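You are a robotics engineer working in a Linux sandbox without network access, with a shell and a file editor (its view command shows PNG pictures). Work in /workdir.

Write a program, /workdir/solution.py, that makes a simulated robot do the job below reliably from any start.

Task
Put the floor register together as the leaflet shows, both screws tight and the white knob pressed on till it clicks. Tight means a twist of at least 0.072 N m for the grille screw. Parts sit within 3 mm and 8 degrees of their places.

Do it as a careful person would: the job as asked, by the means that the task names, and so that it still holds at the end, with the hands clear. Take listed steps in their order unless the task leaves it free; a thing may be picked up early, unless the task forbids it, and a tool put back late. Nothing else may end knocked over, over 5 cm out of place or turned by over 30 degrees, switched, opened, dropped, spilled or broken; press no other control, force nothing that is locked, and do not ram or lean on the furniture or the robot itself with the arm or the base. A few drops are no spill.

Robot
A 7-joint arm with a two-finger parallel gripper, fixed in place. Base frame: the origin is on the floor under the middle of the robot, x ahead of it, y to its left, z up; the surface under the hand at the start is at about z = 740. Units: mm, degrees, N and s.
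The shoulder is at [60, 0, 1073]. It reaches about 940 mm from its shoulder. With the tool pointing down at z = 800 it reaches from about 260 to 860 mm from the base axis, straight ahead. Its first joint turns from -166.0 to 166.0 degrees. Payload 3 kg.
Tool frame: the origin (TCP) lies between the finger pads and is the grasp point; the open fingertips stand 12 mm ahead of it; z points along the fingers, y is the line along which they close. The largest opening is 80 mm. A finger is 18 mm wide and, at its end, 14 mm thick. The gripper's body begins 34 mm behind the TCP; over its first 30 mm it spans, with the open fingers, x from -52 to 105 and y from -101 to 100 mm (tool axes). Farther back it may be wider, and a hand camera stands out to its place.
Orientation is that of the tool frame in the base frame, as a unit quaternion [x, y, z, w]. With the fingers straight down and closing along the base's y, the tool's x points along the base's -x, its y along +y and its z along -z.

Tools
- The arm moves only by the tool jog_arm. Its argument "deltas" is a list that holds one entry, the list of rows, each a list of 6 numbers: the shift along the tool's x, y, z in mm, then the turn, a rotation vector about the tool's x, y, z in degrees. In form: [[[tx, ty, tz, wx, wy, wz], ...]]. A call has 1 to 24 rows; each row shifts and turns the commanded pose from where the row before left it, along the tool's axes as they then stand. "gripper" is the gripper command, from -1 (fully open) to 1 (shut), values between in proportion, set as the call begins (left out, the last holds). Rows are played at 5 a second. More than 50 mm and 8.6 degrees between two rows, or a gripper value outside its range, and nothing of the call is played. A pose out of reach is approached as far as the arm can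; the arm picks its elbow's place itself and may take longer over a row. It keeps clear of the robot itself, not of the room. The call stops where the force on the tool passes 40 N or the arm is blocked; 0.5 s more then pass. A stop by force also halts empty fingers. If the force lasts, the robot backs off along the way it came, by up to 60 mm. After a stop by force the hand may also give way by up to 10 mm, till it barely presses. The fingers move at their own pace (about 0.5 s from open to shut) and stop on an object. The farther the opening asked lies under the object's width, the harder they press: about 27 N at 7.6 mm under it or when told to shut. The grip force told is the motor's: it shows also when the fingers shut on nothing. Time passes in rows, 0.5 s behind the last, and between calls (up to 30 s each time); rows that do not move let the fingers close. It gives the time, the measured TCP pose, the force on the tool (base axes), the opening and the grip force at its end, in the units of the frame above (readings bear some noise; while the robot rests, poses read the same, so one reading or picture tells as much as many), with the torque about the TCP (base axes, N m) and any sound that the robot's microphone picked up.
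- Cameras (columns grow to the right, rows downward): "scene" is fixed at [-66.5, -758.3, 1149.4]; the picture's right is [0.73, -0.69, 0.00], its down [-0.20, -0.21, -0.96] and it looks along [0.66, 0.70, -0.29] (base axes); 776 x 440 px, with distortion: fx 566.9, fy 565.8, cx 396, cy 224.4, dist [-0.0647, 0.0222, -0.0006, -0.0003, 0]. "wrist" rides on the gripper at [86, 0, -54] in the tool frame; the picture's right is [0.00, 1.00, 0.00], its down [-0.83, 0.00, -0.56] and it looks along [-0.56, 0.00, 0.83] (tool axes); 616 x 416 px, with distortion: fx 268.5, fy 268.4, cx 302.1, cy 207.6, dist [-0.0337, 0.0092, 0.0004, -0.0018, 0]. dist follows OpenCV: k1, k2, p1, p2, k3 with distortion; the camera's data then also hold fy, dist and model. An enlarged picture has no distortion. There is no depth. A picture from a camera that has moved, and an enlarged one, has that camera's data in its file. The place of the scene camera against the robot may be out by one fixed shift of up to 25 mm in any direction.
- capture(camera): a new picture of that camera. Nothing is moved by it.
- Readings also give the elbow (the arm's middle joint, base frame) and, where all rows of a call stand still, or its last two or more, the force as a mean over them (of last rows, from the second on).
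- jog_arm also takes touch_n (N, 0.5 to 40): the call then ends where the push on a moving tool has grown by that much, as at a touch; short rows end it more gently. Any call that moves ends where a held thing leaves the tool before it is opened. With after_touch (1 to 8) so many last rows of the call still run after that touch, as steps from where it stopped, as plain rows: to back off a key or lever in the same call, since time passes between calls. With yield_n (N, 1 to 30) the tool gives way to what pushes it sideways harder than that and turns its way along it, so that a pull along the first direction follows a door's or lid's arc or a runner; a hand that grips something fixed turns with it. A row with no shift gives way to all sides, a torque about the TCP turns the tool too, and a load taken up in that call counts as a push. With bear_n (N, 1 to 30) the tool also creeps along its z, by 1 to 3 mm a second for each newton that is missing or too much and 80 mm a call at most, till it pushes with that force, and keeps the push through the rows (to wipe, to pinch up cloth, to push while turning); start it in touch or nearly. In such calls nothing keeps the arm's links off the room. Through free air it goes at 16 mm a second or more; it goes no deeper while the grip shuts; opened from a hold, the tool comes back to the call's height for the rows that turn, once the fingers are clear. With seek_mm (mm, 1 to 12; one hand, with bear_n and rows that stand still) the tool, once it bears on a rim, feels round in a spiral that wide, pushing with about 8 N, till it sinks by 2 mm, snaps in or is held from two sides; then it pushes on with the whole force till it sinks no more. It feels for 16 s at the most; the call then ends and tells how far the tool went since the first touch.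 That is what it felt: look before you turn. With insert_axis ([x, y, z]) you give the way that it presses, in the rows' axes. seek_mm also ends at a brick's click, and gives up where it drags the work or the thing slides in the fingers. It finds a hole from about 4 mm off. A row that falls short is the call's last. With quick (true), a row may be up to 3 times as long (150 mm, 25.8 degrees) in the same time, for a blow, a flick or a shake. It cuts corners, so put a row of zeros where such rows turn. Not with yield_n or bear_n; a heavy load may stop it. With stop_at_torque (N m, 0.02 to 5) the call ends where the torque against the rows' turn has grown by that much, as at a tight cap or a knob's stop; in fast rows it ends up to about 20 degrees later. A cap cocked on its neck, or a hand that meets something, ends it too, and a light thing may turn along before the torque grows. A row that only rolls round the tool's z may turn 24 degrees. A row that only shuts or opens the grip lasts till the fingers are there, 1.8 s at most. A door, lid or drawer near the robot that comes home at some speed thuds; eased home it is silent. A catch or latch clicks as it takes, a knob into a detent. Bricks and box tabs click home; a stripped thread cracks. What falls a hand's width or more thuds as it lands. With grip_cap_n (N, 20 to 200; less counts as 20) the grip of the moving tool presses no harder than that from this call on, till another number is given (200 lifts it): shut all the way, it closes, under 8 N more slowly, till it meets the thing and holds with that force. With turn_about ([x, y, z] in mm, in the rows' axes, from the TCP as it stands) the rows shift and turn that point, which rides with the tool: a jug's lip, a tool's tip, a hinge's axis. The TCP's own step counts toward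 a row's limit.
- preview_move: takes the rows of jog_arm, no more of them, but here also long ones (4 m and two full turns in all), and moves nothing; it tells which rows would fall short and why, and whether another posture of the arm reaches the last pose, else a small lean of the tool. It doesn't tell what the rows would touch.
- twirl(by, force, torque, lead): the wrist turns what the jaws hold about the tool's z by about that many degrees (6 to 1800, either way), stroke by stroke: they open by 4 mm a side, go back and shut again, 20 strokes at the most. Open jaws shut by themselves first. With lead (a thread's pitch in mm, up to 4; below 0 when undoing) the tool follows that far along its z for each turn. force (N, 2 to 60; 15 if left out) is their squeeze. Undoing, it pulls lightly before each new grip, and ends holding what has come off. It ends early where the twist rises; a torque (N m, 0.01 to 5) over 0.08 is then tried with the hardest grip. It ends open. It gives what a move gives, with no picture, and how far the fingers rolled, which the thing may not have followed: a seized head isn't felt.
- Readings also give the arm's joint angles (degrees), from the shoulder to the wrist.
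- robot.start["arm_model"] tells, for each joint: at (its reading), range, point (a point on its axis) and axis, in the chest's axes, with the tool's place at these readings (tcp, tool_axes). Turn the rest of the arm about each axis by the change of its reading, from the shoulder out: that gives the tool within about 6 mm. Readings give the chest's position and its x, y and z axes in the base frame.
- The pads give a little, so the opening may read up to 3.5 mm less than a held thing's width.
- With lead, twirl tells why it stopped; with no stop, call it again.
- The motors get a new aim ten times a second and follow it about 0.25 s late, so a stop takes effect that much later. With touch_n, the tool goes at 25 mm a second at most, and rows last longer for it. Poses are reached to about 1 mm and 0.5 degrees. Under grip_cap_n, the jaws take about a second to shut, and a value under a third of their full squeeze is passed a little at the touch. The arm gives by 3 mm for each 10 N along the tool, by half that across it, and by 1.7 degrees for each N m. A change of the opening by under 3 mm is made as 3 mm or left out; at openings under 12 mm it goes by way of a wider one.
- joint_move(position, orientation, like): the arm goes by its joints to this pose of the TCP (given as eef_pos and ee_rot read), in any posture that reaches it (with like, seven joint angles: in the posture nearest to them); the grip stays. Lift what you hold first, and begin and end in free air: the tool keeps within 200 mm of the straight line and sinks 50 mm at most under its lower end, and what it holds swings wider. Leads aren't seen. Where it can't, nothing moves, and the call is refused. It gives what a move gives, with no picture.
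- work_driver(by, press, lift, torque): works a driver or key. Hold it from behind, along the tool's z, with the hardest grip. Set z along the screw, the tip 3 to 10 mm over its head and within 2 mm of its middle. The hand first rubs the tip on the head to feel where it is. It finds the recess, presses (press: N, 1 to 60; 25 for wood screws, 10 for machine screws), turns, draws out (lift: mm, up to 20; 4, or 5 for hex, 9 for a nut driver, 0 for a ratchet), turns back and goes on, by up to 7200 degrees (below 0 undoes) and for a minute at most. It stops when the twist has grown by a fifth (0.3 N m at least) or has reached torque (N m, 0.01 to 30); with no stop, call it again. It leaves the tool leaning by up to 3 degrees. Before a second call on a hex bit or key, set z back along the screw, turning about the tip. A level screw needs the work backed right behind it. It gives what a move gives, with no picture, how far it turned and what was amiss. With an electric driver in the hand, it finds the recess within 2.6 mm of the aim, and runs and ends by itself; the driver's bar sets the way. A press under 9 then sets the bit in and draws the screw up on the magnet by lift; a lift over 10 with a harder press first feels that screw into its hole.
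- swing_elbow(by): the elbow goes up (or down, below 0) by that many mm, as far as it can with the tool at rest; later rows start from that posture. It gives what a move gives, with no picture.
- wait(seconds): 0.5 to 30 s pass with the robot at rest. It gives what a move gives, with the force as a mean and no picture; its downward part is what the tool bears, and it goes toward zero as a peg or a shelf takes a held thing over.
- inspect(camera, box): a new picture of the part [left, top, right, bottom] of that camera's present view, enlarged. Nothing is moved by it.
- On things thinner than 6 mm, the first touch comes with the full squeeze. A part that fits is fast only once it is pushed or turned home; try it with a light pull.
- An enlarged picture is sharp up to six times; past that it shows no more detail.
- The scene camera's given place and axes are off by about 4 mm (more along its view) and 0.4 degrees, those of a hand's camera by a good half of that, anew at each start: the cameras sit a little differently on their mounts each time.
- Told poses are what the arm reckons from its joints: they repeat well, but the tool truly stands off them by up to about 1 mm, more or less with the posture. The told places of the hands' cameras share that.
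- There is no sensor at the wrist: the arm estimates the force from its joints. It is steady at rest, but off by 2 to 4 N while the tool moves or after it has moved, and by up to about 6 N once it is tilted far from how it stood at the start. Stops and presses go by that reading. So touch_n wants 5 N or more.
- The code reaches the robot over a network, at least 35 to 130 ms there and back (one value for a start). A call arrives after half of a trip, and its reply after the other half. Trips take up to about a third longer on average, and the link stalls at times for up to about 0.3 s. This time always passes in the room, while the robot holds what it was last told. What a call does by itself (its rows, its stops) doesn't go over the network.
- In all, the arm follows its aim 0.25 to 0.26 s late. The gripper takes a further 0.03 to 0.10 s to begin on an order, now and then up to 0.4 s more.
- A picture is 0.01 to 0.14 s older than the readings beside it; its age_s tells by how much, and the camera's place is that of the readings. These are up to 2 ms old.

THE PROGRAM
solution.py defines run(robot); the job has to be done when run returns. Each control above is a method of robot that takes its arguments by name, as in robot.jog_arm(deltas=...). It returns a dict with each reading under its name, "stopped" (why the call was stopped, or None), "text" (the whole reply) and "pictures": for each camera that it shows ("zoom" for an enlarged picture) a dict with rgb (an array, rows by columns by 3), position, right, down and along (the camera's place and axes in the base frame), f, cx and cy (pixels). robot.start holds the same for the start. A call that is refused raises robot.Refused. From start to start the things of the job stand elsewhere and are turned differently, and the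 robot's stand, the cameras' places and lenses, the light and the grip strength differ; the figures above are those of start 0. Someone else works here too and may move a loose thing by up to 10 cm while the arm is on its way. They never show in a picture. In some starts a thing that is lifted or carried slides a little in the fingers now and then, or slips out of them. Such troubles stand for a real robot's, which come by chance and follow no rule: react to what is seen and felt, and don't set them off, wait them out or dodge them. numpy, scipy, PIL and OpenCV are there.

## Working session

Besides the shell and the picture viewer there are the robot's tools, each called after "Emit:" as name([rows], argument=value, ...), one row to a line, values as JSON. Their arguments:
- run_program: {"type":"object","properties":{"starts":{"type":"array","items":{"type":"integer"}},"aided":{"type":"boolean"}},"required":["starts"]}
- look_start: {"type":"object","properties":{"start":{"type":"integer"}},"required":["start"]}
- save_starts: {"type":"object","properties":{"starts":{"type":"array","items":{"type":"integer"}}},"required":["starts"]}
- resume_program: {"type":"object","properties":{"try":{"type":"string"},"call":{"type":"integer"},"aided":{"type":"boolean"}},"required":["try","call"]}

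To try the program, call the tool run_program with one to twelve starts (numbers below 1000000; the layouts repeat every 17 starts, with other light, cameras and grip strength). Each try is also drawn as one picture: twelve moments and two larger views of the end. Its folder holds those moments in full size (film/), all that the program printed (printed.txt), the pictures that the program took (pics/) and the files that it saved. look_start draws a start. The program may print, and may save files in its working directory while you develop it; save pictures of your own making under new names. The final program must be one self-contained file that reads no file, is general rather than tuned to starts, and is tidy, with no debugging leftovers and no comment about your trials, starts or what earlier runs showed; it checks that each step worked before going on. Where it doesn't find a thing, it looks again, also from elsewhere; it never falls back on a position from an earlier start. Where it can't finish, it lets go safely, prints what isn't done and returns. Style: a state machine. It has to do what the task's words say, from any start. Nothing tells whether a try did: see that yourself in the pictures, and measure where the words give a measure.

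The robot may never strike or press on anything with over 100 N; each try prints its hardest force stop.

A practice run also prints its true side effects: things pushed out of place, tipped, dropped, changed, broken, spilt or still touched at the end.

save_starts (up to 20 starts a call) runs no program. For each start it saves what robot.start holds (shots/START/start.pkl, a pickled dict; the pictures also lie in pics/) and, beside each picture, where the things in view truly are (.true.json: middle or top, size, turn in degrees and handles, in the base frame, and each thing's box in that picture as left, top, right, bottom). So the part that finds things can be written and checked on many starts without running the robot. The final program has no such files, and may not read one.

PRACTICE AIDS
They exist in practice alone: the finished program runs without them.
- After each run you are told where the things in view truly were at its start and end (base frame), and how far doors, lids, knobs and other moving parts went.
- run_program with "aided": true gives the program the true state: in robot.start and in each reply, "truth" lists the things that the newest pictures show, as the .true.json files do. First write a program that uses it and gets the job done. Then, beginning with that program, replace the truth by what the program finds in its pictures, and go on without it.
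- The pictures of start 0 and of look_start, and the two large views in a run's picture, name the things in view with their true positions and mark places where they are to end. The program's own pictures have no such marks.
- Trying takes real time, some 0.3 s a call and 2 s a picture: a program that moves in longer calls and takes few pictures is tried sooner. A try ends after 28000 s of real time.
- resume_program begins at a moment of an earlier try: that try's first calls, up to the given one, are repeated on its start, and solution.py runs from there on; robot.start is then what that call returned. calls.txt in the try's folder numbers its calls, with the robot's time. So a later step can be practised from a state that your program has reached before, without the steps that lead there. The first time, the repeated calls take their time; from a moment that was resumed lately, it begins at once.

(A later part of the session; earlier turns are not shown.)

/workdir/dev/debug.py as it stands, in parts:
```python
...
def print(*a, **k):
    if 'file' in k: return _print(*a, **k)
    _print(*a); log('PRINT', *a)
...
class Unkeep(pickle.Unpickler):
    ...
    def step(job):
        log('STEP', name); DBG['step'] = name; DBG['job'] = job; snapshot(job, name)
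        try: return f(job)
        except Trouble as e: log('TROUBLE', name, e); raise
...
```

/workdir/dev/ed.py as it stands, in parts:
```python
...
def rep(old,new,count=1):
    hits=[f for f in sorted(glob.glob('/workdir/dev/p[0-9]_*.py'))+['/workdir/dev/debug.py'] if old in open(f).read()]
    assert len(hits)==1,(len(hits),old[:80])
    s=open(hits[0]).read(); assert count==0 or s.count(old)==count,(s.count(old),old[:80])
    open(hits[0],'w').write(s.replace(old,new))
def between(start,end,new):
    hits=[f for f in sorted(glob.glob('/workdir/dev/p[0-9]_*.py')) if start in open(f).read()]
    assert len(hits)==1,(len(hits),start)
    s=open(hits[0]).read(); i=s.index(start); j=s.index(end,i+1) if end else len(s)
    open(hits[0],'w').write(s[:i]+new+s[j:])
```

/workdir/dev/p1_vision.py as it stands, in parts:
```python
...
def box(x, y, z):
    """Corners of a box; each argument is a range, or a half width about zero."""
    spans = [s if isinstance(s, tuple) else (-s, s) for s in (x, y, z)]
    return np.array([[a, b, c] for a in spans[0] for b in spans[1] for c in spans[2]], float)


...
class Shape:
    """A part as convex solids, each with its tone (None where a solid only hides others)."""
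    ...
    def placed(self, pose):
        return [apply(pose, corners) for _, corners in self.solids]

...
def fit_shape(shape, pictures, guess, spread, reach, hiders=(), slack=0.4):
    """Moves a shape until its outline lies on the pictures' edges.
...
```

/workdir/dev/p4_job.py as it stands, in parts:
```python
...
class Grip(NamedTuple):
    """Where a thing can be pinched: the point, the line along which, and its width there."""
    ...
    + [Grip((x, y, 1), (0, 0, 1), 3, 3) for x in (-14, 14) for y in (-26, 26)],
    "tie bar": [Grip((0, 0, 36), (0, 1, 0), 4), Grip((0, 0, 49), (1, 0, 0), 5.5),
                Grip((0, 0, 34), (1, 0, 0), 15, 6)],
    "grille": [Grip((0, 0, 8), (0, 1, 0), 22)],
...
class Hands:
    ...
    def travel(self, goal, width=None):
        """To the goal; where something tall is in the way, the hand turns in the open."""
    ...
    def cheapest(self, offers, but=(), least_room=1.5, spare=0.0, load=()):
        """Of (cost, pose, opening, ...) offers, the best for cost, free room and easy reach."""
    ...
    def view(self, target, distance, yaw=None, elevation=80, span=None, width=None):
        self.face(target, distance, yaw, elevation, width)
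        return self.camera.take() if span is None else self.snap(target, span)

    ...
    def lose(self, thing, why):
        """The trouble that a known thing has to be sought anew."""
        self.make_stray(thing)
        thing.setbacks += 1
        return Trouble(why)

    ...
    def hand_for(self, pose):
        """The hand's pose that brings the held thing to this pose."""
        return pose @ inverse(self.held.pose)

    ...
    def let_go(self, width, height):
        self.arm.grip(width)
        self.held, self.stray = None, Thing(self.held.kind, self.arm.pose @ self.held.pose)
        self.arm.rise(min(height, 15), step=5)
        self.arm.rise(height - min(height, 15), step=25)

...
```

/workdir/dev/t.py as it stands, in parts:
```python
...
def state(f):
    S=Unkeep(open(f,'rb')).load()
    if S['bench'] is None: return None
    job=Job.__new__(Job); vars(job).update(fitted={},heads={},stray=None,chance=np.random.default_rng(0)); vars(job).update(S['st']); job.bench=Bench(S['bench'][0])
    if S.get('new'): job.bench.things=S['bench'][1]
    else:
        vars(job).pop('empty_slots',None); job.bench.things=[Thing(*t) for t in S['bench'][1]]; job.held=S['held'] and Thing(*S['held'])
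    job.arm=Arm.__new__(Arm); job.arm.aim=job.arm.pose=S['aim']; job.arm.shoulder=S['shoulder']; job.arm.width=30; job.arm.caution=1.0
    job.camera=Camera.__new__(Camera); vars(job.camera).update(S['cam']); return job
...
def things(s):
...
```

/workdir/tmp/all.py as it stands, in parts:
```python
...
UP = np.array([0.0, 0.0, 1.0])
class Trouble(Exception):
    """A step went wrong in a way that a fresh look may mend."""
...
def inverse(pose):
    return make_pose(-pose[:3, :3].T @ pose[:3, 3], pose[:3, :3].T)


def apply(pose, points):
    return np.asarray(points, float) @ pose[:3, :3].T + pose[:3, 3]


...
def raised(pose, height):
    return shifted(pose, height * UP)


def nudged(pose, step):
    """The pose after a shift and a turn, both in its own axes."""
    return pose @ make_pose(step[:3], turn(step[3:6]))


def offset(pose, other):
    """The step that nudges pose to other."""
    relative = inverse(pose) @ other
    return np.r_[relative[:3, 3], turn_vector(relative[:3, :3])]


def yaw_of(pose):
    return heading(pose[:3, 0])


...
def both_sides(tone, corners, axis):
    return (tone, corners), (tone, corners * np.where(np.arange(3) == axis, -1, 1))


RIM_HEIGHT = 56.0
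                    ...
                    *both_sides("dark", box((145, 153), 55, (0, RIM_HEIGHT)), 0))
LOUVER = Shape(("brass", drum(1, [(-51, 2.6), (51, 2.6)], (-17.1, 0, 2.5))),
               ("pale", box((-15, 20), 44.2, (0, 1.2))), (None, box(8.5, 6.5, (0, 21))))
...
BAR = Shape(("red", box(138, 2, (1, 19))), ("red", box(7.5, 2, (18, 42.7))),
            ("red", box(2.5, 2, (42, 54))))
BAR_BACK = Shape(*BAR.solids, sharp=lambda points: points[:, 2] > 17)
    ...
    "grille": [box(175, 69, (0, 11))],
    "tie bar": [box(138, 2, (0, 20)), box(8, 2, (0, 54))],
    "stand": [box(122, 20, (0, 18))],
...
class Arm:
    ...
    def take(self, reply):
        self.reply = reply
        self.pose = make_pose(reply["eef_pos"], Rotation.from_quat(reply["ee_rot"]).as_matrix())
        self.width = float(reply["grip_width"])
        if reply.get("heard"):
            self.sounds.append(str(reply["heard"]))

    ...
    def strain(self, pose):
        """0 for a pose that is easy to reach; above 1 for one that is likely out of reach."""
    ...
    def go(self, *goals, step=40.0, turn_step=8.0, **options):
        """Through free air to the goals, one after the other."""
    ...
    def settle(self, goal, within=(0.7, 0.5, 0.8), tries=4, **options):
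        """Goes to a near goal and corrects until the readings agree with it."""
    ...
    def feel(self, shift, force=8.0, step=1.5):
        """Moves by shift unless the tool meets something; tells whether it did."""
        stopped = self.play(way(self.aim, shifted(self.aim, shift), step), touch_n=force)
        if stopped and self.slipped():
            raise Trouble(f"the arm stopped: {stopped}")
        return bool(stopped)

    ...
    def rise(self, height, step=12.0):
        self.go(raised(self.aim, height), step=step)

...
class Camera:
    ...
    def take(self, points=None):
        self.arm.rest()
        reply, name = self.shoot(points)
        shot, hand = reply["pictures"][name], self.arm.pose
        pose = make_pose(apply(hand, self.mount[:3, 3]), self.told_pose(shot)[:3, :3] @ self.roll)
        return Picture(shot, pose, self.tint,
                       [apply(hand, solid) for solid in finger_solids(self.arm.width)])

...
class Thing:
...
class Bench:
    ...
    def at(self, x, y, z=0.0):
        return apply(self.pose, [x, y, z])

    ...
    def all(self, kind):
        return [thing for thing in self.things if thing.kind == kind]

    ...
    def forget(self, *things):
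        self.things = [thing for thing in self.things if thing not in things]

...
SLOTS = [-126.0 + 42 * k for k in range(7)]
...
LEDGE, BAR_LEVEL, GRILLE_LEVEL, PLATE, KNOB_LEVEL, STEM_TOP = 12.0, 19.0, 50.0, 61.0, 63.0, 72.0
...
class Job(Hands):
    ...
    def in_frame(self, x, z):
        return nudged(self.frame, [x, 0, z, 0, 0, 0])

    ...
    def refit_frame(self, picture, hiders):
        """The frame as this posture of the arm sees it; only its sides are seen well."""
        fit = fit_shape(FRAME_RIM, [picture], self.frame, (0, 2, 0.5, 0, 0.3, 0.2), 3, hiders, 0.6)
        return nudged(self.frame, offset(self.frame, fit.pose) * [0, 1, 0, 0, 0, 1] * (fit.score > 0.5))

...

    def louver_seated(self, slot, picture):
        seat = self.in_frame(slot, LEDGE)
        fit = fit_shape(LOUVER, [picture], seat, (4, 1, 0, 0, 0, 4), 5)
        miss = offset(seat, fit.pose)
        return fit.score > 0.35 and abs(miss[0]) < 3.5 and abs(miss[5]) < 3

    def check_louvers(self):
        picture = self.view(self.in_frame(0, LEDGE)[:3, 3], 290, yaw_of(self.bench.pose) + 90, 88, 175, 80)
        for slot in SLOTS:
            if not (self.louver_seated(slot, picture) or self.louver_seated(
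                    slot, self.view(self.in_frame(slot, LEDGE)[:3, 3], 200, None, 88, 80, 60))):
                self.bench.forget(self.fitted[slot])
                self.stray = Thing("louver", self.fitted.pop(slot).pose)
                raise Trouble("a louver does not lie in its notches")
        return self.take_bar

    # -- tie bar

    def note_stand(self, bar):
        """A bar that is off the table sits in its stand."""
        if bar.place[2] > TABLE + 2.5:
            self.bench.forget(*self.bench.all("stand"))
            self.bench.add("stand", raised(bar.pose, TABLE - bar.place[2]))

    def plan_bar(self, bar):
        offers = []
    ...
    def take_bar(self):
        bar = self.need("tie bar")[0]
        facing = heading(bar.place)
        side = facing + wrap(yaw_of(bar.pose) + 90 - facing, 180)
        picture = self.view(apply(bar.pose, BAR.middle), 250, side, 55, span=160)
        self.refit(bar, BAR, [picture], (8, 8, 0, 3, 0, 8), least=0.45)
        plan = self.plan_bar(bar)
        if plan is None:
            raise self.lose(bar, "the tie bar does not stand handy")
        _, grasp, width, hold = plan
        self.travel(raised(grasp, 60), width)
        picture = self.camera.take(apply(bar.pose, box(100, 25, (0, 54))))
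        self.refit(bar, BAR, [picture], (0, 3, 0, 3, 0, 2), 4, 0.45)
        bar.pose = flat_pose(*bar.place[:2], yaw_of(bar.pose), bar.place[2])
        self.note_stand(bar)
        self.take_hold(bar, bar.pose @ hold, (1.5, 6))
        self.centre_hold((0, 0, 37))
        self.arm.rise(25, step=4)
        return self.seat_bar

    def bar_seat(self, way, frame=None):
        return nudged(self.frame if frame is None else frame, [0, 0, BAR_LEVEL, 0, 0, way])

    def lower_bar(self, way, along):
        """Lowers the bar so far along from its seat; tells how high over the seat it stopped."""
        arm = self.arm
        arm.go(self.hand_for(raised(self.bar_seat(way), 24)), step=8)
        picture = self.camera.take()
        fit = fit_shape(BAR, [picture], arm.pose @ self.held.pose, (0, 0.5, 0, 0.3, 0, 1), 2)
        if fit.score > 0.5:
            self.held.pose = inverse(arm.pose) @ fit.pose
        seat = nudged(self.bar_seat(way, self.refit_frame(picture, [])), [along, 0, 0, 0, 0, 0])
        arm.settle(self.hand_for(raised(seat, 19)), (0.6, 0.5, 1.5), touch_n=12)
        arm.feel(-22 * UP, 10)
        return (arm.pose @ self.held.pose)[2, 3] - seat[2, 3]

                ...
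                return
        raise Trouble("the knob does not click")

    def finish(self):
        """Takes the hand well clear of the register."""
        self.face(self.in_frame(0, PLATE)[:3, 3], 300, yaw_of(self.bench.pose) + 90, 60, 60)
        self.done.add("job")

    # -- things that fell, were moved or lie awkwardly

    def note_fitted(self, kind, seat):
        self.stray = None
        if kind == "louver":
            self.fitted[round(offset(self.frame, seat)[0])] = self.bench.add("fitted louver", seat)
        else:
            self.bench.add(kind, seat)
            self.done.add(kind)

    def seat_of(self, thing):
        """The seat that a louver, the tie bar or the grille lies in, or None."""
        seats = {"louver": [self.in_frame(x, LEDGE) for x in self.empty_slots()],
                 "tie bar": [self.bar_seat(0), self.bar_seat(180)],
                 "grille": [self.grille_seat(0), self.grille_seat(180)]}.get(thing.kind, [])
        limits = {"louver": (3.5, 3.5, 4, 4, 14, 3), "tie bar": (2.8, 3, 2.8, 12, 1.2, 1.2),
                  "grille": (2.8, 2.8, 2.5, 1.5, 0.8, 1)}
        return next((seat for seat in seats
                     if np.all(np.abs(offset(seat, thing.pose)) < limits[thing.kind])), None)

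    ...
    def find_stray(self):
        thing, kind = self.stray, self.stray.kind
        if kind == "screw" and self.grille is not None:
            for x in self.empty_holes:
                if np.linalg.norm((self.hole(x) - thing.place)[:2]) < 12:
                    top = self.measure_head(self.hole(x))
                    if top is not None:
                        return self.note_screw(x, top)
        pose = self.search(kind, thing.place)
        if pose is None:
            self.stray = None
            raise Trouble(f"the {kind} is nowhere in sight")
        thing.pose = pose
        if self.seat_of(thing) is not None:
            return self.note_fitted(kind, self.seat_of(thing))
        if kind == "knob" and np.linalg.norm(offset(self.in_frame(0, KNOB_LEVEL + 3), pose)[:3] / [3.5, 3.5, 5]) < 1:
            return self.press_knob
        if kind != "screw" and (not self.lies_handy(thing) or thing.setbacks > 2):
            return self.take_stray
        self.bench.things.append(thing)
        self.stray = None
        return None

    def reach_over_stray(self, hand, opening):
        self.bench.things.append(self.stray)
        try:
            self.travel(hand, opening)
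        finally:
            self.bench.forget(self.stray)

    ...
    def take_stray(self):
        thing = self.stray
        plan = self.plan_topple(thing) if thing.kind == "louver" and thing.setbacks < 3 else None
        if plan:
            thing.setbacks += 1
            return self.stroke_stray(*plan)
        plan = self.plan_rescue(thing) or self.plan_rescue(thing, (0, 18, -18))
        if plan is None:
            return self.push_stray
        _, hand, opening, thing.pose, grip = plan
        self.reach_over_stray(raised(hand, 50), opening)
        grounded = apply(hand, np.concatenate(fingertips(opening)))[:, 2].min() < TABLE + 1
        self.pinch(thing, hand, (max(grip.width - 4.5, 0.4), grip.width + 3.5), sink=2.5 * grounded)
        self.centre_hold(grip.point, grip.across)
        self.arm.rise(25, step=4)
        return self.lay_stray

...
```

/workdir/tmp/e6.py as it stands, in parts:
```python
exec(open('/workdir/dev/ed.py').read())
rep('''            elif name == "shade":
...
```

```bash
cd /workdir; cat > tmp/e.py <<'EOF'
exec(open('/workdir/dev/ed.py').read())
rep('''    "tie bar": [Grip((0, 0, 36), (0, 1, 0), 4), Grip((0, 0, 49), (1, 0, 0), 5.5),
                Grip((0, 0, 34), (1, 0, 0), 15, 6)],''','''    "tie bar": [Grip((0, 0, 36), (0, 1, 0), 4), Grip((0, 0, 37.5), (1, 0, 0), 15)],''')
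rep('''box(8, 2, (0, 54))]''','''box(8, 5, (0, 54))]''')
between('''    def check_louvers(self):''','''    # -- tie bar
''','''    def unseated_louver(self):
        """A slot whose louver is not seen in its notches, or None."""
        picture = self.view(self.in_frame(0, LEDGE)[:3, 3], 290, yaw_of(self.bench.pose) + 90, 88, 175, 80)
        return next((slot for slot in SLOTS if not self.louver_seated(slot, picture)), None)

    def check_louvers(self):
        slot = self.unseated_louver()
        if slot is not None:
            self.bench.forget(self.fitted[slot])
            self.stray = Thing("louver", self.fitted.pop(slot).pose)
            raise Trouble("a louver does not lie in its notches")
        return self.take_bar

''')
between('''    def louver_seated(self, slot, picture):''','''    def unseated_louver(self):''','''    def louver_seated(self, slot, picture):
        """Whether the picture, or else a nearer one, shows a louver in this slot's notches."""
        seat = self.in_frame(slot, LEDGE)

        def shown(picture):
            fit = fit_shape(LOUVER, [picture], seat, (4, 1, 0, 0, 0, 4), 5, UPPER_WALLS.placed(self.frame))
            miss = offset(seat, fit.pose)
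            return fit.score > 0.35 and fit.count > 30 and abs(miss[0]) < 3.5 and abs(miss[5]) < 3

        return shown(picture) or shown(self.view(seat[:3, 3], 200, None, 88, 80, 60))

''')
rep('''LOUVER = Shape(''','''UPPER_WALLS = Shape(*both_sides(None, box((150, 153), 55, (20, RIM_HEIGHT)), 0))
LOUVER = Shape(''')
between('''    def lower_bar(self, way, along):''','''    # -- things that fell''','''    def lower_bar(self, way, along, aside):
        """Lowers the bar so far off its seat; tells how high over the seat it stopped."""
        arm = self.arm
        arm.go(self.hand_for(raised(self.bar_seat(way), 24)), step=8)
        picture = self.camera.take()
        fit = fit_shape(BAR, [picture], arm.pose @ self.held.pose, (0, 0.5, 0, 0.3, 0, 1), 2)
        if fit.score > 0.5:
            self.held.pose = inverse(arm.pose) @ fit.pose
        seat = nudged(self.bar_seat(way, self.refit_frame(picture, [])), [along, aside, 0, 0, 0, 0])
        arm.settle(self.hand_for(raised(seat, 19)), (0.6, 0.5, 1.5), touch_n=12)
        gap = 19
        for _ in range(2):
            if gap > 15:
                arm.feel(-(gap + 3) * UP, 10)
                gap = (arm.pose @ self.held.pose)[2, 3] - seat[2, 3]
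        return gap

    def seat_bar(self):
        """A bar that stops high is on the forks and is tried aside; one on the pins, along."""
        way = min((0, 180), key=lambda way: self.arm.strain(self.hand_for(self.bar_seat(way))))
        self.travel(self.hand_for(raised(self.bar_seat(way), 60)))
        alongs, asides = [-3, 3, -1.5, 1.5], [-2.2, 2.2, -1.2, 1.2]
        along, aside, gaps = 0, 0, {}
        while gaps.setdefault((along, aside), self.lower_bar(way, along, aside)) > 3:
            if gaps[along, aside] > 9 and asides:
                aside = asides.pop()
            elif gaps[along, aside] <= 9 and alongs:
                along = alongs.pop()
            # The bar may have slid in the fingers; then its seat is where it went deepest.
            elif self.lower_bar(way, *min(gaps, key=lambda at: gaps[at] + abs(at[0]) / 2)) > 9:
                raise Trouble("the tie bar does not go down onto the pins")
            else:
                break
        self.let_go(24, 60)
        self.note_fitted("tie bar", self.bar_seat(0))

    def bar_seated(self):
        seat = self.bar_seat(0)
        for aside, elevation in ((90, 50), (110, 60)):
            picture = self.view(apply(seat, BAR.middle), 230, yaw_of(self.bench.pose) + aside, elevation, 160)
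            fit = fit_shape(BAR_BACK, [picture], seat, (4, 0.8, 4, 0, 2, 0.5), 5)
            miss = offset(seat, fit.pose)
            if fit.score > 0.4 and abs(miss[0]) < 3 and abs(miss[2]) < 3.5 and abs(miss[4]) < 1.6:
                return True
        return False

    def check_bar(self):
        if not self.bar_seated():
            self.done.remove("tie bar")
            raise self.lose(self.bench.all("tie bar")[0], "the tie bar does not sit on the pins")
        return self.clear_screws

''')
rep('''"tie bar": (2.8, 3, 2.8, 12, 1.2, 1.2),''','''"tie bar": (4.5, 4.5, 5, 12, 2, 2),''')
rep('''        if self.seat_of(thing) is not None:
            return self.note_fitted(kind, self.seat_of(thing))
''','''        seat = self.seat_of(thing)
        if seat is not None and (kind != "tie bar" or self.bar_seated()):
            return self.note_fitted(kind, seat)
''')
rep('''        _, hand, opening, thing.pose, grip = plan
        self.reach_over_stray''','''        _, hand, opening, thing.pose, grip = plan
        direct = thing.kind == "tie bar" and self.can_seat_bar(inverse(thing.pose) @ hand)
        self.reach_over_stray''')
rep('''        self.arm.rise(25, step=4)
        return self.lay_stray
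''','''        self.arm.rise(25, step=4)
        return self.seat_bar if direct else self.lay_stray

    def can_seat_bar(self, hold):
        """Whether the tie bar can go straight to its seat with the hand so on it."""
        return (abs(hold[1, 1]) > 0.8
                and self.cheapest([(0, self.bar_seat(way) @ hold, 24) for way in (0, 180)], least_room=6)
                and self.looking_past_stray(self.unseated_louver) is None)
''')
EOF
grep -n "reach_over_stray\|def between\|def rep" -A0 dev/p*.py dev/ed.py; cat dev/ed.py; cat dev/build.py
```

```text
dev/p9_run.py:63:    def reach_over_stray(self, hand, opening):
--
dev/p9_run.py:72:        self.reach_over_stray(raised(stroke[0], 45), opening)
--
dev/p9_run.py:93:        self.reach_over_stray(raised(hand, 50), opening)
--
dev/ed.py:2:def rep(old,new,count=1):
--
dev/ed.py:7:def between(start,end,new):
import glob
def rep(old,new,count=1):
    hits=[f for f in sorted(glob.glob('/workdir/dev/p[0-9]_*.py'))+['/workdir/dev/debug.py'] if old in open(f).read()]
    assert len(hits)==1,(len(hits),old[:80])
    s=open(hits[0]).read(); assert count==0 or s.count(old)==count,(s.count(old),old[:80])
    open(hits[0],'w').write(s.replace(old,new))
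def between(start,end,new):
    hits=[f for f in sorted(glob.glob('/workdir/dev/p[0-9]_*.py')) if start in open(f).read()]
    assert len(hits)==1,(len(hits),start)
    s=open(hits[0]).read(); i=s.index(start); j=s.index(end,i+1) if end else len(s)
    open(hits[0],'w').write(s[:i]+new+s[j:])
"""build.py final | dev [statefile [experiment.py]]"""
import glob,sys,base64
src=''.join(open(f).read() for f in sorted(glob.glob('/workdir/dev/p[0-9]_*.py')))
if sys.argv[1]=='dev':
    res=base64.b64encode(open(sys.argv[2],'rb').read()).decode() if len(sys.argv)>2 and sys.argv[2]!='-' else ''
    src+='\nSTEP_NAMES="find_frame look_round take_louver seat_louver check_louvers take_bar seat_bar check_bar clear_screws take_grille seat_grille check_grille take_screw insert_screw run_in_screw take_driver align_driver tighten_screw return_driver take_knob set_knob_on press_knob finish find_stray take_stray push_stray lay_stray clear_slot".split()\nRESUME=%r\nFRESH=dict(driver_home=None,loose_heads={},suspect=None)\n'%res+open('/workdir/dev/debug.py').read()
    if len(sys.argv)>3: src+='\n'+open(sys.argv[3]).read()
open('/workdir/solution.py','w').write(src); compile(src,'s','exec'); print(len(src.split('\n')),'lines')
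```

```bash
cd /workdir; python3 - <<'EOF'
s=open('tmp/e.py').read()
s=s.replace('''        while gaps.setdefault((along, aside), self.lower_bar(way, along, aside)) > 3:
            if gaps[along, aside] > 9 and asides:
                aside = asides.pop()
            elif gaps[along, aside] <= 9 and alongs:
                along = alongs.pop()
            # The bar may have slid in the fingers; then its seat is where it went deepest.
            elif self.lower_bar(way, *min(gaps, key=lambda at: gaps[at] + abs(at[0]) / 2)) > 9:
                raise Trouble("the tie bar does not go down onto the pins")
            else:
                break
''','''        while True:
            gap = gaps[along, aside] = self.lower_bar(way, along, aside)
            if gap > 9 and asides:
                aside = asides.pop()
            elif 3 < gap <= 9 and alongs:
                along = alongs.pop()
            else:
                break
        # The bar may have slid in the fingers; then its seat is where it went deepest.
        if gap > 3 and self.lower_bar(way, *min(gaps, key=lambda at: gaps[at] + abs(at[0]) / 2)) > 9:
            raise Trouble("the tie bar does not go down onto the pins")
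''')
s=s.replace('''        direct = thing.kind == "tie bar" and self.can_seat_bar(inverse(thing.pose) @ hand)
        self.reach_over_stray\'\'\')''','''        with self.minding_stray():
            direct = thing.kind == "tie bar" and self.can_seat_bar(inverse(thing.pose) @ hand)
        self.reach_over_stray\'\'\')''')
s=s.replace('''self.looking_past_stray(self.unseated_louver) is None''','''self.unseated_louver() is None''')
s=s.replace('''self.cheapest([(0, self.bar_seat(way) @ hold, 24) for way in (0, 180)], least_room=6)''','''self.cheapest([(0, self.bar_seat(way) @ hold, 24) for way in (0, 180)], [self.stray], 6)''')
s+='''
between(\'\'\'    def reach_over_stray(self\'\'\',\'\'\'    def stroke_stray\'\'\',\'\'\'    @contextlib.contextmanager
    def minding_stray(self):
        """For so long the stray thing, having been seen, counts as standing in the way."""
        self.bench.things.append(self.stray)
        try:
            yield
        finally:
            self.bench.forget(self.stray)

\'\'\')
rep(\'\'\'        self.reach_over_stray(raised(stroke[0], 45), opening)\'\'\',\'\'\'        with self.minding_stray():
            self.travel(raised(stroke[0], 45), opening)\'\'\')
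rep(\'\'\'        self.reach_over_stray(raised(hand, 50), opening)\'\'\',\'\'\'            self.travel(raised(hand, 50), opening)\'\'\')
rep(\'\'\'            cost = offer[0] + 6 * strain ** 2
            if strain < 1 and cost < least:
\'\'\',\'\'\'            cost = offer[0] + 6 * strain ** 2
            if strain < 1 and cost < least:
                cost += sum(6 * math.exp(-np.sum((offset(mishap, offer[1]) / MISHAP_REACH) ** 2))
                            for mishap in self.mishaps)
\'\'\')
rep(\'\'\'EASY_REACH = 800.0
\'\'\',\'\'\'EASY_REACH = 800.0
MISHAP_REACH = (40, 40, 40, 22, 22, 22)
\'\'\')
rep(\'\'\'        self.home, self.widths = None, None

    # -- moving\'\'\',\'\'\'        self.home, self.widths = None, None
        self.mishaps = []

    # -- moving\'\'\')
rep(\'\'\'    let go or lost and has not been seen since, with the pose that it is thought to have.
\'\'\',\'\'\'    let go or lost and has not been seen since, with the pose that it is thought to have. mishaps
    are the poses at which the empty hand lately failed; plans keep away from them.
\'\'\')
rep(\'\'\'                self.arm.caution = 1.0
            visits\'\'\',\'\'\'                self.arm.caution, self.mishaps = 1.0, []
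            visits\'\'\')
rep(\'\'\'                print(f"{step.__name__}: {trouble}")
\'\'\',\'\'\'                print(f"{step.__name__}: {trouble}")
                if not carrying:
                    self.mishaps.append(self.arm.pose)
\'\'\')
'''
open('tmp/e.py','w').write(s)
EOF
python3 tmp/e.py; sed -i 's/suspect=None)/suspect=None,mishaps=[])/' dev/build.py; sed -i 's/vars(job).update(fitted={},heads={},/vars(job).update(mishaps=[],fitted={},heads={},/' dev/t.py; python3 dev/lint.py | grep -v "unused local\|undefined log"; cat dev/p6_screws.py dev/p7_driver.py
```

```text
used once: []
unknown attrs: {'TONES'}
long lines 7 of 2558
    # -- loose screws

    def find_screws(self, count):
        sought, bench = SOUGHT["screw"], self.bench
        for again in (False, True):
            for x, y in self.lookouts(again) if len(bench.all("screw")) < count else ():
                tiles = [self.snap(bench.at(x, y + along), 230) for along in (-140, 70)]
                hiders = [solid for thing in bench.things for solid in thing.solids(3)[:2]
                          if thing.kind in ("frame", "leaflet", "driver", "louver", "screw", "head")]
                plan = Plan(tiles, nudged(bench.pose, [np.clip(x, -340, 330), -15, sought.level, 0, 0, 0]),
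                            (220, 250), 1, hiders)
                for pose, _ in plan.search(sought.mark, sought.yaws, 5, sought.apart, 3, sought.least):
                    screw = self.locate_screw(apply(pose, [6.5, 0, sought.level]))
                    if screw is not None and all(
                            thing.distance(screw[None, :3, 3]) > 2 for thing in bench.all("screw")):
                        bench.add("screw", screw)
                    if len(bench.all("screw")) >= count:
                        return

    @staticmethod
    def screw_grip(point, level, yaw, tilt, aside):
        """The hand with its fingertips down on this level, beside the point."""
        rot = hand_down(yaw, tilt)
        hand = make_pose(point - rot @ [aside, 0, 8.5], rot)
        return raised(hand, level - apply(hand, fingertips(0)[0])[:, 2].min())

    def plan_shift(self, screw):
        """(cost, grip, opening, aside): any grip on a screw, best across its head."""
        axis, offers, corners = screw.pose[:3, 0], [], apply(screw.pose, SCREW.corners)
        level = self.bench.level_under(corners[corners[:, 2].argmax()] - 1.5 * UP)
        for yaw in np.r_[heading(axis) + np.arange(0, 360, 15), yaw_of(self.frame) + np.arange(0, 360, 90)]:
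            along = abs(hand_down(yaw)[:, 1] @ axis)
            point = screw.place + 8 * min(1, 1.5 * along) * axis
            if point[2] < level + 1:
                point = corners[corners[:, 2] > corners[:, 2].max() - 3.5].mean(0)
            awkward = 8 * along if along < 0.3 else 3 if along > 0.97 else 6
            for tilt, aside in itertools.product((0, 12, -12, 24, -24), (0, 5, -5, 9, -9)):
                cost = (awkward + abs(tilt) / (2 if tilt * aside < 0 else 8) + abs(aside) / 3
                        + 8 * (hand_down(yaw, tilt)[:, 2] @ axis) ** 8 + self.chance.uniform(0, 1.5))
                offers.append((cost, self.screw_grip(point, level, yaw, tilt, aside), 18 + 12 * along, aside))
        return self.cheapest(offers, [screw], 1.5, spare=6)

    def shift_screw(self, screw, plan):
        """Lays a screw where it can be taken for its hole."""
        _, grip, width, aside = plan
        self.travel(raised(grip, 45), width)
        self.pinch(screw, grip, (2, 22), aside)
        if self.arm.width < 12:
            self.centre_hold()
        self.arm.rise(20, step=5)
        self.put_down(self.screw_bed())

    def screw_bed(self):
        """A pose for the held screw, lying free on the table with room for the leaning hand."""
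        hold, offers = self.held.pose, []
        tilt = min((0, -20, 15, -40), key=lambda t: abs((hand_down(0, t) @ hold[:3, 0])[2] + 0.15) + abs(t) / 150)
        points = np.r_[apply(hold, SCREW.corners), fingertips(0)[0]]
        for spot in self.free_spots():
            shade = max(0, 110 - min(thing.distance(spot[None]) for thing in self.bench.things
                                     if thing.kind in ("frame", "leaflet")))
            for yaw in heading(spot) + np.arange(-90, 181, 45):
                rot = hand_down(yaw, tilt)
                hand = make_pose(spot - rot @ hold[:3, 3], rot)
                hand = raised(hand, TABLE - apply(hand, points)[:, 2].min())
                cost = np.linalg.norm(spot - self.arm.pose[:3, 3]) / 60 + 6 * self.arm.strain(hand) + shade / 8
                if cost < 14 and self.bench.room(hand, 30, spare=12) > 10:
                    offers.append((cost, self.leaning_grip(hand @ hold, -30), 18, hand @ hold))
        plan = self.cheapest(offers, least_room=10, spare=12)
        if plan is None:
            raise Trouble("no free place for the screw")
        return plan[3]

    def leaning_grip(self, screw_pose, tilt):
        """A grip on a lying screw's head that lets its shank stand out beyond the fingertips."""
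        return self.screw_grip(screw_pose[:3, 3], TABLE, yaw_of(screw_pose) + 180, tilt, tilt / 12)

    def clear_screws(self):
        """Moves aside any screw that would ride on the grille or be roofed over by it."""
        self.find_screws(len(self.empty_holes))
        grille, frame = self.need("grille")[0], self.bench.all("frame")[0]
        for screw in self.bench.all("screw"):
            top = apply(screw.pose, SCREW.corners)[:, 2].max()
            riding = grille.distance(screw.place[None]) < 12 and top > TABLE + 12
            plan = (riding or frame.distance(screw.place[None]) < 45) and self.plan_shift(screw)
            if plan:
                return self.shift_screw(screw, plan)
            if riding:
                self.bench.forget(screw)
                self.make_stray(grille)
                return self.take_stray
        return self.take_grille

    # -- grille

    def plan_grille(self, grille):
        offers = []
        for end, roll in itertools.product((0, 180), (0, 3, -3, 6, -6, 9, -9, 13, -13)):
            hold = make_pose([0, 0, 16], hand_down(end, 0, roll))
            strain = min(self.arm.strain(self.grille_seat(way) @ hold) for way in (0, 180))
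            offers.append((abs(roll) / 2 + 6 * strain ** 2, grille.pose @ hold, 34, hold))
        return self.cheapest(offers, [grille])

    def take_grille(self):
        grille = self.need("grille")[0]
        side = heading(grille.place) + wrap(yaw_of(grille.pose) + 90 - heading(grille.place), 180)
        picture = self.view(apply(grille.pose, GRILLE.middle), 260, side, 85, span=195, width=60)
        self.refit(grille, GRILLE_RIM, [picture], (8, 8, 1.5, 0, 0, 8))
        plan = self.plan_grille(grille)
        if plan is None:
            raise self.lose(grille, "the grille does not lie handy")
        _, grasp, width, hold = plan
        self.travel(raised(grasp, 60), width)
        self.refit(grille, GRILLE, [self.camera.take()], (2, 2, 1, 0, 0, 0.5), 4, 0.4)
        self.take_hold(grille, grille.pose @ hold, (18, 25))
        self.centre_hold((0, 0, 9))
        self.arm.rise(30, step=3)
        return self.seat_grille

    def grille_seat(self, way):
        return nudged(self.frame, [0, 0, GRILLE_LEVEL, 0, 0, way])

    def seat_grille(self):
        arm = self.arm
        seat = min(map(self.grille_seat, (0, 180)), key=lambda seat: arm.strain(self.hand_for(seat)))
        self.travel(self.hand_for(raised(seat, 45)))
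        for x, y in ((0, 0), (0, 1), (0, -1), (1.5, 0), (-1.5, 0)):
            arm.go(self.hand_for(raised(seat, 28)), step=8)
            self.check_hold(GRILLE, self.camera.take(), (3, 0.7, 3, 4, 4, 1), 8, 0.28)
            arm.settle(self.hand_for(nudged(seat, [x, y, 10, 0, 0, 0])), (0.6, 0.5, 1.5))
            arm.feel(-14 * UP, 10)
            if (arm.pose @ self.held.pose)[2, 3] < seat[2, 3] + 1.8:
                break
        else:
            raise Trouble("the grille does not go down into the frame")
        self.let_go(34, 60)
        self.note_fitted("grille", self.grille_seat(0))

    def check_grille(self):
        grille, seat = self.bench.all("grille")[0], self.grille_seat(0)
        for elevation in (88, 70):
            picture = self.view(apply(seat, GRILLE.middle), 300, yaw_of(self.bench.pose) + 90, elevation, 195, 60)
            fit = fit_shape(GRILLE_RIM, [picture], seat, (3, 3, 1, 0, 0, 2), 5, slack=0.8)
            miss = offset(seat, fit.pose)
            if fit.score > 0.5 and np.abs(miss).max() < 3:
                self.grille = grille.pose = nudged(seat, miss * [1, 1, 0, 0, 0, 1])
                return self.take_screw
        self.done.remove("grille")
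        raise self.lose(grille, "the grille does not sit on the frame")

    # -- screws into their holes

    def hole(self, x, height=0.0):
        return apply(self.grille, [x, 0, PLATE - GRILLE_LEVEL + height])

    def proud(self, x):
        """How far the head in this hole has yet to go down."""
        return self.loose_heads[x][2] - self.hole(x, HEAD_HEIGHT)[2]

    def take_screw(self):
        arm, bench = self.arm, self.bench
        self.find_screws(1)
        if not bench.all("screw"):
            self.stray = Thing("screw", make_pose(self.hole(self.empty_holes[-1])))
            raise Trouble("no screw in sight")
        screw = bench.all("screw")[-1]
        pose = self.locate_screw(apply(screw.pose, [6.5, 0, 0]))
        if pose is None:
            raise self.lose(screw, "the screw is not where it was")
        screw.pose, plan = pose, None
        if pose[2, 3] < TABLE + 8 and abs(pose[2, 0] + 0.15) < 0.25:
            screw.pose = nudged(flat_pose(*pose[:2, 3], yaw_of(pose)), SCREW_LIE)
            plan = self.cheapest([(0.1 * (35 + tilt), self.leaning_grip(screw.pose, tilt), 18, tilt)
                                  for tilt in (-35, -28, -20)], [screw], 3, spare=6)
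        if plan is None or arm.strain(plan[1]) > 0.85:
            plan = self.plan_shift(screw)
            if plan is None:
                self.make_stray(screw)
                return self.push_stray
            return self.shift_screw(screw, plan)
        _, grip, width, tilt = plan
        self.travel(raised(grip, 35), width=26)
        self.refit(screw, SCREW, [self.snap(screw.place, 26)], (4, 4, 0, 0, 0, 10), 4, 0.45)
        screw.pose = nudged(flat_pose(*screw.place[:2], yaw_of(screw.pose)), SCREW_LIE)
        arm.grip(width)
        self.pinch(screw, self.leaning_grip(screw.pose, tilt), (6, 10))
        self.centre_hold()
        arm.rise(20, step=5)
        return self.insert_screw

    def nearest(self, holes):
        return min(holes, key=lambda x: np.linalg.norm(self.hole(x) - self.arm.pose[:3, 3]))

    def find_hole(self, x, picture):
        fit = best_fit(fit_shape(HOLE, [picture], make_pose(self.hole(x + along)), (3, 3, 0, 0, 0, 0), 3)
                       for along in (0, 2.5, -2.5))
        if fit.score < 0.6:
            raise Trouble("the screw's hole is not in sight")
        return fit.pose[:3, 3]

    def swing_screw(self, x, outward):
        """Brushes the shank against the grille's end until the screw hangs plumb."""
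        arm, yaw = self.arm, heading(outward)
        rot = hand_down(yaw)
        start, low, end = (make_pose(self.hole(x, height) + away * outward - rot @ self.held.place, rot)
                           for away, height in ((36, 4.6), (20, 4.6), (HOLE_TO_END - 1.3, 14)))
        self.travel(shifted(start, 10 * outward + 22 * UP))
        arm.settle(start, (1, 1, 0.6), touch_n=12)
        arm.go(low, end, step=2, touch_n=18)
        self.swivelled(0)
        self.tip_is_at(self.find_hole(x, self.snap(self.hole(x), 18)) + HOLE_TO_END * outward, outward)
        arm.go(shifted(arm.aim, 2 * outward), shifted(arm.aim, 2 * outward + 14 * UP), step=4)

    def insert_screw(self):
        arm, x = self.arm, self.nearest(self.empty_holes)
        outward = np.sign(x) * self.grille[:3, 0]
        self.swing_screw(x, outward)
        yaw, mouth, spread = heading(outward), self.hole(x), (2.5, 0.7, 0.3, 0, 8, 2)
        for along, aside in ((0.5, 0), (0.5, 0), (1.3, 0), (0.5, 0.9), (0.5, -0.9), (-0.6, 0)):
            arm.go(self.upright(mouth + 9 * UP, yaw), step=5)
            picture = self.snap(mouth + 8 * UP, 26)
            self.check_hold(SCREW, picture, spread, 4, 0.72, TIPS["screw"])
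            mouth = self.find_hole(x, picture)
            arm.settle(self.upright(mouth + turn_z(yaw) @ [along, aside, 2.5], yaw), (0.4, 0.4, 1))
            touched = arm.feel(-17 * UP, 5, step=1)
            depth = mouth[2] - self.tip()[2]
            log("depth", depth, (self.tip() - mouth) @ turn_z(yaw))
            if 2.5 < depth < 9:
                arm.feel((depth - 12) * UP, 10, step=1)
                depth = mouth[2] - self.tip()[2]
                log("depth then", depth, (self.tip() - mouth) @ turn_z(yaw))
            if not touched:
                raise Trouble("the screw does not reach its thread")
            if depth > 9:
                break
            if depth < 2.5:
                self.tip_is_at(mouth, UP)
                spread = (0.3, 0.7, 2.5, 0, 8, 2)
        else:
            raise Trouble("the screw does not go into its hole")
        self.let_go(18, 30)
        return self.note_screw(x, mouth + (HEAD_HEIGHT + THREAD_LENGTH) * UP)

    def note_screw(self, x, top):
        """A screw stands in this hole, the top of its head there."""
        self.stray = None
        self.empty_holes.remove(x)
        self.loose_heads[x] = top
        return self.run_in_screw

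    def measure_head(self, place):
        """The top of the head of the screw that stands in the hole at this place, or None."""
        mouth = np.r_[place[:2], TABLE + PLATE]
        for aside in (0, 60):
            picture = self.view(mouth + 6 * UP, 130, heading(mouth) + aside, 45, span=26, width=30)
            fit = best_fit(fit_shape(CROWN, [picture], make_pose(mouth + height * UP, turn([0, 90, 0])),
                                     (3, 0.5, 0.5, 0, 0, 0), 3) for height in (2, 4.5, 7))
            if fit.score > 0.78:
                return fit.pose[:3, 3] + 2 * UP
        return None

    def twirl_screw(self, top, turns):
        """Twirls the head whose top is there, with the fingertips just clear of the grille."""
        arm = self.arm
        hand = make_pose([*top[:2], TABLE + PLATE + TIP_REACH], hand_down(heading(top) + 45))
        self.travel(raised(hand, 30), width=24)
        arm.settle(raised(hand, 14), (0.5, 0.5, 1))
        arm.feel(-17 * UP, 6)
        if arm.pose[2, 3] < hand[2, 3] + 2.5:
            arm.rise(2.5)
            left = 360 * turns
            while left > 150:
                before = arm.reply["time_s"]
                arm.do("twirl", by=min(left, 1800), force=15)
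                left -= arm.reply.get("fingers rolled", left)
                if arm.reply["time_s"] < before + 50 or arm.reply["stopped"]:
                    break
            arm.grip(24)
        arm.rise(30)
        arm.unwind()

    def run_in_screw(self):
        """Turns the screw in with the fingers until its head is about down."""
        x = max(self.loose_heads, key=self.proud)
        for _ in range(3):
            if self.proud(x) > 2.4:
                self.twirl_screw(self.loose_heads[x], (self.proud(x) - 1.2) / THREAD_PITCH)
                top = self.measure_head(self.loose_heads[x])
                if top is None:
                    self.empty_holes.append(x)
                    self.stray = Thing("screw", make_pose(self.loose_heads.pop(x)))
                    raise Trouble("the screw is not seen in its hole")
                self.loose_heads[x] = top
        self.bench.add("head", make_pose(self.hole(x)))

    # -- tightening

    def plan_driver(self, driver):
        """(cost, grasp, opening): a grip on the handle with the hand leaning toward the tip."""
        grasps = [(tilt, make_pose(apply(driver.pose, [4, 0, 0]), hand_down(yaw_of(driver.pose) + 180, tilt)))
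                  for tilt in (-40, -32, -24, -12)]
        return self.cheapest([(0.3 * (40 + tilt) + (50 - width) / 6, grasp, width) for tilt, grasp in grasps
                              for width in (50, 42) if self.arm.strain(grasp) < 0.9], [driver])

    def take_driver(self):
        driver = self.need("driver")[0]
        picture = self.view(apply(driver.pose, DRIVER.middle), 230, span=125, width=50)
        self.refit(driver, DRIVER_CAPS, [picture])
        if self.driver_home is None:
            self.driver_home = driver.pose
        plan = self.plan_driver(driver)
        if plan is None:
            raise self.lose(driver, "the driver does not lie handy")
        _, grasp, width = plan
        self.travel(raised(grasp, 60), width)
        self.take_hold(driver, grasp, (28, 36))
        self.centre_hold()
        self.arm.rise(30, step=5)
        return self.align_driver

    def driver_tip(self):
        return apply(self.held.pose, [TIPS["driver"], 0, 0])

    def over(self, point, yaw):
        """The upright hand with the driver's tip at the point."""
        return make_pose(point - hand_down(yaw) @ self.driver_tip(), hand_down(yaw))

    def touch_table(self, hand):
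        self.travel(raised(hand, 25))
        self.feel_table()

    def feel_table(self):
        """Lowers the driver's tip onto the table; tells how far it went."""
        before = self.arm.height
        if not self.arm.feel(-55 * UP, 5):
            raise Trouble("the driver does not meet the table")
        return before - self.arm.height

    def align_driver(self):
        """Props the tip on the table and turns the hand until the driver lines up with it."""
        arm = self.arm
        offers = []
        for spot in self.free_spots():
            edge = max(0, box_gaps(TABLE_TOP, apply(inverse(self.bench.pose), spot)) + 240)
            for aside in (45, 60, 90, 120, -60, -90):
                yaw = heading(spot) + aside
                cost = (np.linalg.norm(spot - arm.pose[:3, 3]) / 150 + abs(aside - 70) / 90 + edge / 40
                        + 6 * arm.strain(self.over(spot, yaw)) + self.chance.uniform(0, 0.5))
                offers.append((cost, self.propped(spot, yaw, 20, 20 + self.slant()), 34, spot, yaw))
        plan = self.cheapest(offers, least_room=20)
        if plan is None:
            raise Trouble("no free place to prop the driver")
        spot, yaw = plan[3:]
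        for _ in range(4):
            slant = self.slant()
            if abs(slant) > MOST_SLANT:
                lean = math.copysign(20, slant)
                self.touch_table(self.propped(spot, yaw, lean, lean + slant))
                arm.go(make_pose(arm.aim[:3, 3], hand_down(yaw, lean * 0.93)), turn_step=3)
                self.swivelled(0)
                arm.rise(25, step=5)
            self.touch_table(self.over(spot, yaw))
            # So light a touch counts only when it is felt again at the same height.
            for _ in range(3):
                if self.feel_table() < 2:
                    break
            self.tip_is_at(spot, UP)
            arm.rise(45)
            self.measure_bit()
            if abs(self.slant()) <= MOST_SLANT:
                return self.tighten_screw
        raise Trouble("the driver does not line up with the fingers")

    def measure_bit(self):
        """Finds the driver's tip against the table; the handle stays between the pads."""
        hand, length = self.arm.pose, self.driver_tip()[2]
        picture = self.snap(apply(hand, [0, 0, length]), 52)
        fit = best_fit(fit_shape(BIT, [picture], hand @ make_pose([x, 0, length], turn([0, -90, 0])),
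                                 (0, 1.5, 1, 0, 0, 0), 1.5, slack=0.3) for x in np.arange(-27, 28, 1.5))
        if fit.score < 0.5:
            raise Trouble("the driver's tip is not in sight")
        tip = apply(inverse(hand), fit.pose[:3, 3])
        self.held.pose = make_pose(tip - TIPS["driver"] * unit(tip), turn([0, -90, 0]) @ turn_onto(
            [1, 0, 0], turn([0, 90, 0]) @ tip))
        log("bit", tip, self.driver_tip(), self.slant())

    def tighten_screw(self):
        arm, x = self.arm, self.nearest(self.loose_heads)
        top = self.loose_heads[x]
        plan = self.cheapest([(abs(aside - 70) / 30, self.over(top, heading(top) + aside), 34,
                               heading(top) + aside) for aside in range(-30, 151, 20)], least_room=10)
        if plan is None:
            raise Trouble("no room for the driver at the screw")
        yaw = plan[3]
        self.travel(self.over(top + 28 * UP, yaw))
        fit = fit_shape(HEAD, [self.snap(top, 22)], make_pose(top - 2 * UP, turn([0, 90, 0])),
                        (0, 3, 3, 0, 0, 0), 4, DRIVER.placed(arm.pose @ self.held.pose))
        if self.drive(x, fit.pose[:3, 3] + 2 * UP if fit.score > 0.6 else top, yaw):
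            del self.loose_heads[x]
        return self.align_driver if self.loose_heads else self.return_driver

    def drive(self, x, top, yaw):
        """Works the driver on the head whose top is there; tells whether the screw is tight."""
        arm = self.arm
        arm.settle(self.over(top + 11 * UP, yaw), (0.6, 0.5, 1.5), touch_n=10)
        arm.feel(-16 * UP, 5)
        log("touch over top", self.tip() - top)
        tight = False
        if abs(self.tip()[2] - top[2] + 1.5) < 3.5:
            arm.settle(self.over(top + 6 * UP, yaw), (0.6, 0.5, 1.5))
            arm.do("work_driver", by=1800, press=10, lift=4, torque=TIGHT)
            log("tip height", self.tip() - self.hole(x))
            seated = self.hole(x, HEAD_HEIGHT)[2]
            tight = "twist" in str(arm.reply["stopped"]) and self.tip()[2] < seated + 1
            sunk = arm.reply.get("turned", 0) / 360 * THREAD_PITCH
            self.loose_heads[x][2] = max(top[2] - sunk, seated)
        arm.rise(25, step=5)
        arm.unwind()
        return tight

    def lay_driver(self):
        """Props the tip where it lay, and swings the handle down onto the table."""
        arm = self.arm
        tip, yaw = apply(self.home, [TIPS["driver"], 0, 0]), yaw_of(self.home) + 180
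        tip[2] = TABLE
        slant = self.slant()
        self.touch_table(self.propped(tip, yaw, -40 - slant, -40))
        arm.go(*[self.propped(tip, yaw, lean, -40)
                 for lean in np.linspace(-40 - slant, -80, 12)], touch_n=25)
        self.swivelled(40)
        arm.feel(-20 * UP, 12)
        self.let_go(44, 60)

    def return_driver(self):
        self.lay_driver()
        picture = self.view(apply(self.home, DRIVER.middle), 230, span=125, width=50)
        fit = fit_shape(DRIVER_CAPS, [picture], self.home, FLAT, 10)
        if fit.score > 0.55 and self.at_home(fit.pose):
            self.bench.add("driver", fit.pose)
            self.stray = None

    def at_home(self, driver_pose):
        home = driver_pose if self.driver_home is None else self.driver_home
        return (np.linalg.norm(apply(driver_pose, DRIVER.middle) - apply(home, DRIVER.middle)) < 25
                and angle_between(driver_pose[:3, 0], home[:3, 0]) < 15)

    # -- knob

    def plan_knob(self, knob):
        return self.cheapest([(abs(aside - 20) / 60, make_pose(knob.place + 16 * UP, hand_down(
            heading(knob.place) + aside)), 36) for aside in range(-90, 181, 15)], [knob])

    def take_knob(self):
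        knob = self.need("knob")[0]
        plan = self.plan_knob(knob)
        if plan is None:
            raise self.lose(knob, "the knob does not stand handy")
        self.travel(raised(plan[1], 65), width=36)
        self.refit(knob, KNOB, [self.close_up(KNOB, knob.pose, 14)], (8, 8, 0, 0, 0, 0), least=0.45)
        self.take_hold(knob, make_pose(knob.place + 16 * UP, plan[1][:3, :3]), (16, 22))
        self.held.pose = make_pose(self.held.pose[:3, 3] * [1, 0, 1], np.diag([-1.0, 1.0, -1.0]))
        self.arm.rise(25)
        return self.set_knob_on

    def set_knob_on(self):
        arm, stem, spread = self.arm, self.bar_seat(0), (0.7, 0.5, 2.5, 0, 1, 0)
        yaw = min((yaw_of(stem) + aside for aside in (0, 180)),
                  key=lambda yaw: arm.strain(make_pose(stem[:3, 3], hand_down(yaw))))
        self.travel(self.hand_for(flat_pose(*stem[:2, 3], yaw, TABLE + 100)))
        for along, aside in ((0, 0), (0, 0), (1, 0), (-1, 0), (0, 0.8), (0, -0.8)):
            arm.go(self.hand_for(flat_pose(*stem[:2, 3], yaw, TABLE + 92)), step=6)
            picture = self.snap(apply(stem, [0, 0, 68]), 36)
            self.check_hold(KNOB_FOOT, picture, spread, 4, 0.55)
            fit = best_fit(fit_shape(STEM_END, [picture], nudged(stem, [x, y, 0, 0, 0, 0]),
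                                     (1.5, 1, 0, 0, 0, 0), 1.5, slack=0.3)
                           for x in (0, 1.5, -1.5, 3, -3) for y in (0, 1.2, -1.2))
            if fit.score > 0.55:
                stem = fit.pose
            place = apply(stem, [along, aside, STEM_TOP - BAR_LEVEL])
            arm.settle(self.hand_for(flat_pose(*place[:2], yaw, place[2] + 5)), (0.5, 0.5, 1))
            arm.feel(-15 * UP, 8, step=1)
            log("knob", self.tip() - place)
            if self.tip()[2] < place[2] - 4:
                break
            self.tip_is_at(place, UP)
            spread = (2.5, 0.5, 0.3, 0, 1, 0)
        else:
            raise Trouble("the knob does not go onto the stem")
        self.let_go(36, 30)
        return self.press_knob

    def press_knob(self):
        """Presses the knob home with the shut fingertips, harder each time, until it clicks."""
        arm, place = self.arm, self.stray.place
        home = make_pose([*place[:2], TABLE + KNOB_LEVEL + KNOB_HEIGHT + TIP_REACH],
                         hand_down(heading(place) + wrap(yaw_of(self.frame) - heading(place) - 45, 180) + 45))
        self.travel(raised(home, 30), width=0)
        for force, step in ((28, 1.2), (38, 1.2), (40, 3)):
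            arm.settle(raised(home, 11), (0.7, 0.7, 1.5), touch_n=12)
            arm.feel(-28 * UP, force, step)
            arm.go(raised(home, 14), step=5)
            if any("snap" in sound for sound in arm.sounds):
                self.note_fitted("knob", flat_pose(*place[:2], 0, TABLE + KNOB_LEVEL))
                return
        raise Trouble("the knob does not click")

    def finish(self):
        """Takes the hand well clear of the register."""
        self.face(self.in_frame(0, PLATE)[:3, 3], 300, yaw_of(self.bench.pose) + 90, 60, 60)
        self.done.add("job")
Traceback (most recent call last):
  File "/workdir/tmp/e.py", line 34, in <module>
    between('''    def lower_bar(self, way, along):''','''    # -- things that fell''','''    def lower_bar(self, way, along, aside):
    ~~~~~~~^^^^^^^^^^^^^^^^^^^^^^^^^^^^^^^^^^^^^^^^^^^^^^^^^^^^^^^^^^^^^^^^^^^^^^^^^^^^^^^^^^^^^^^^^^^^^^^^^^^^^^^^^^^^^^^^^^^^^^^^^^
  File "<string>", line 10, in between
ValueError: substring not found
```

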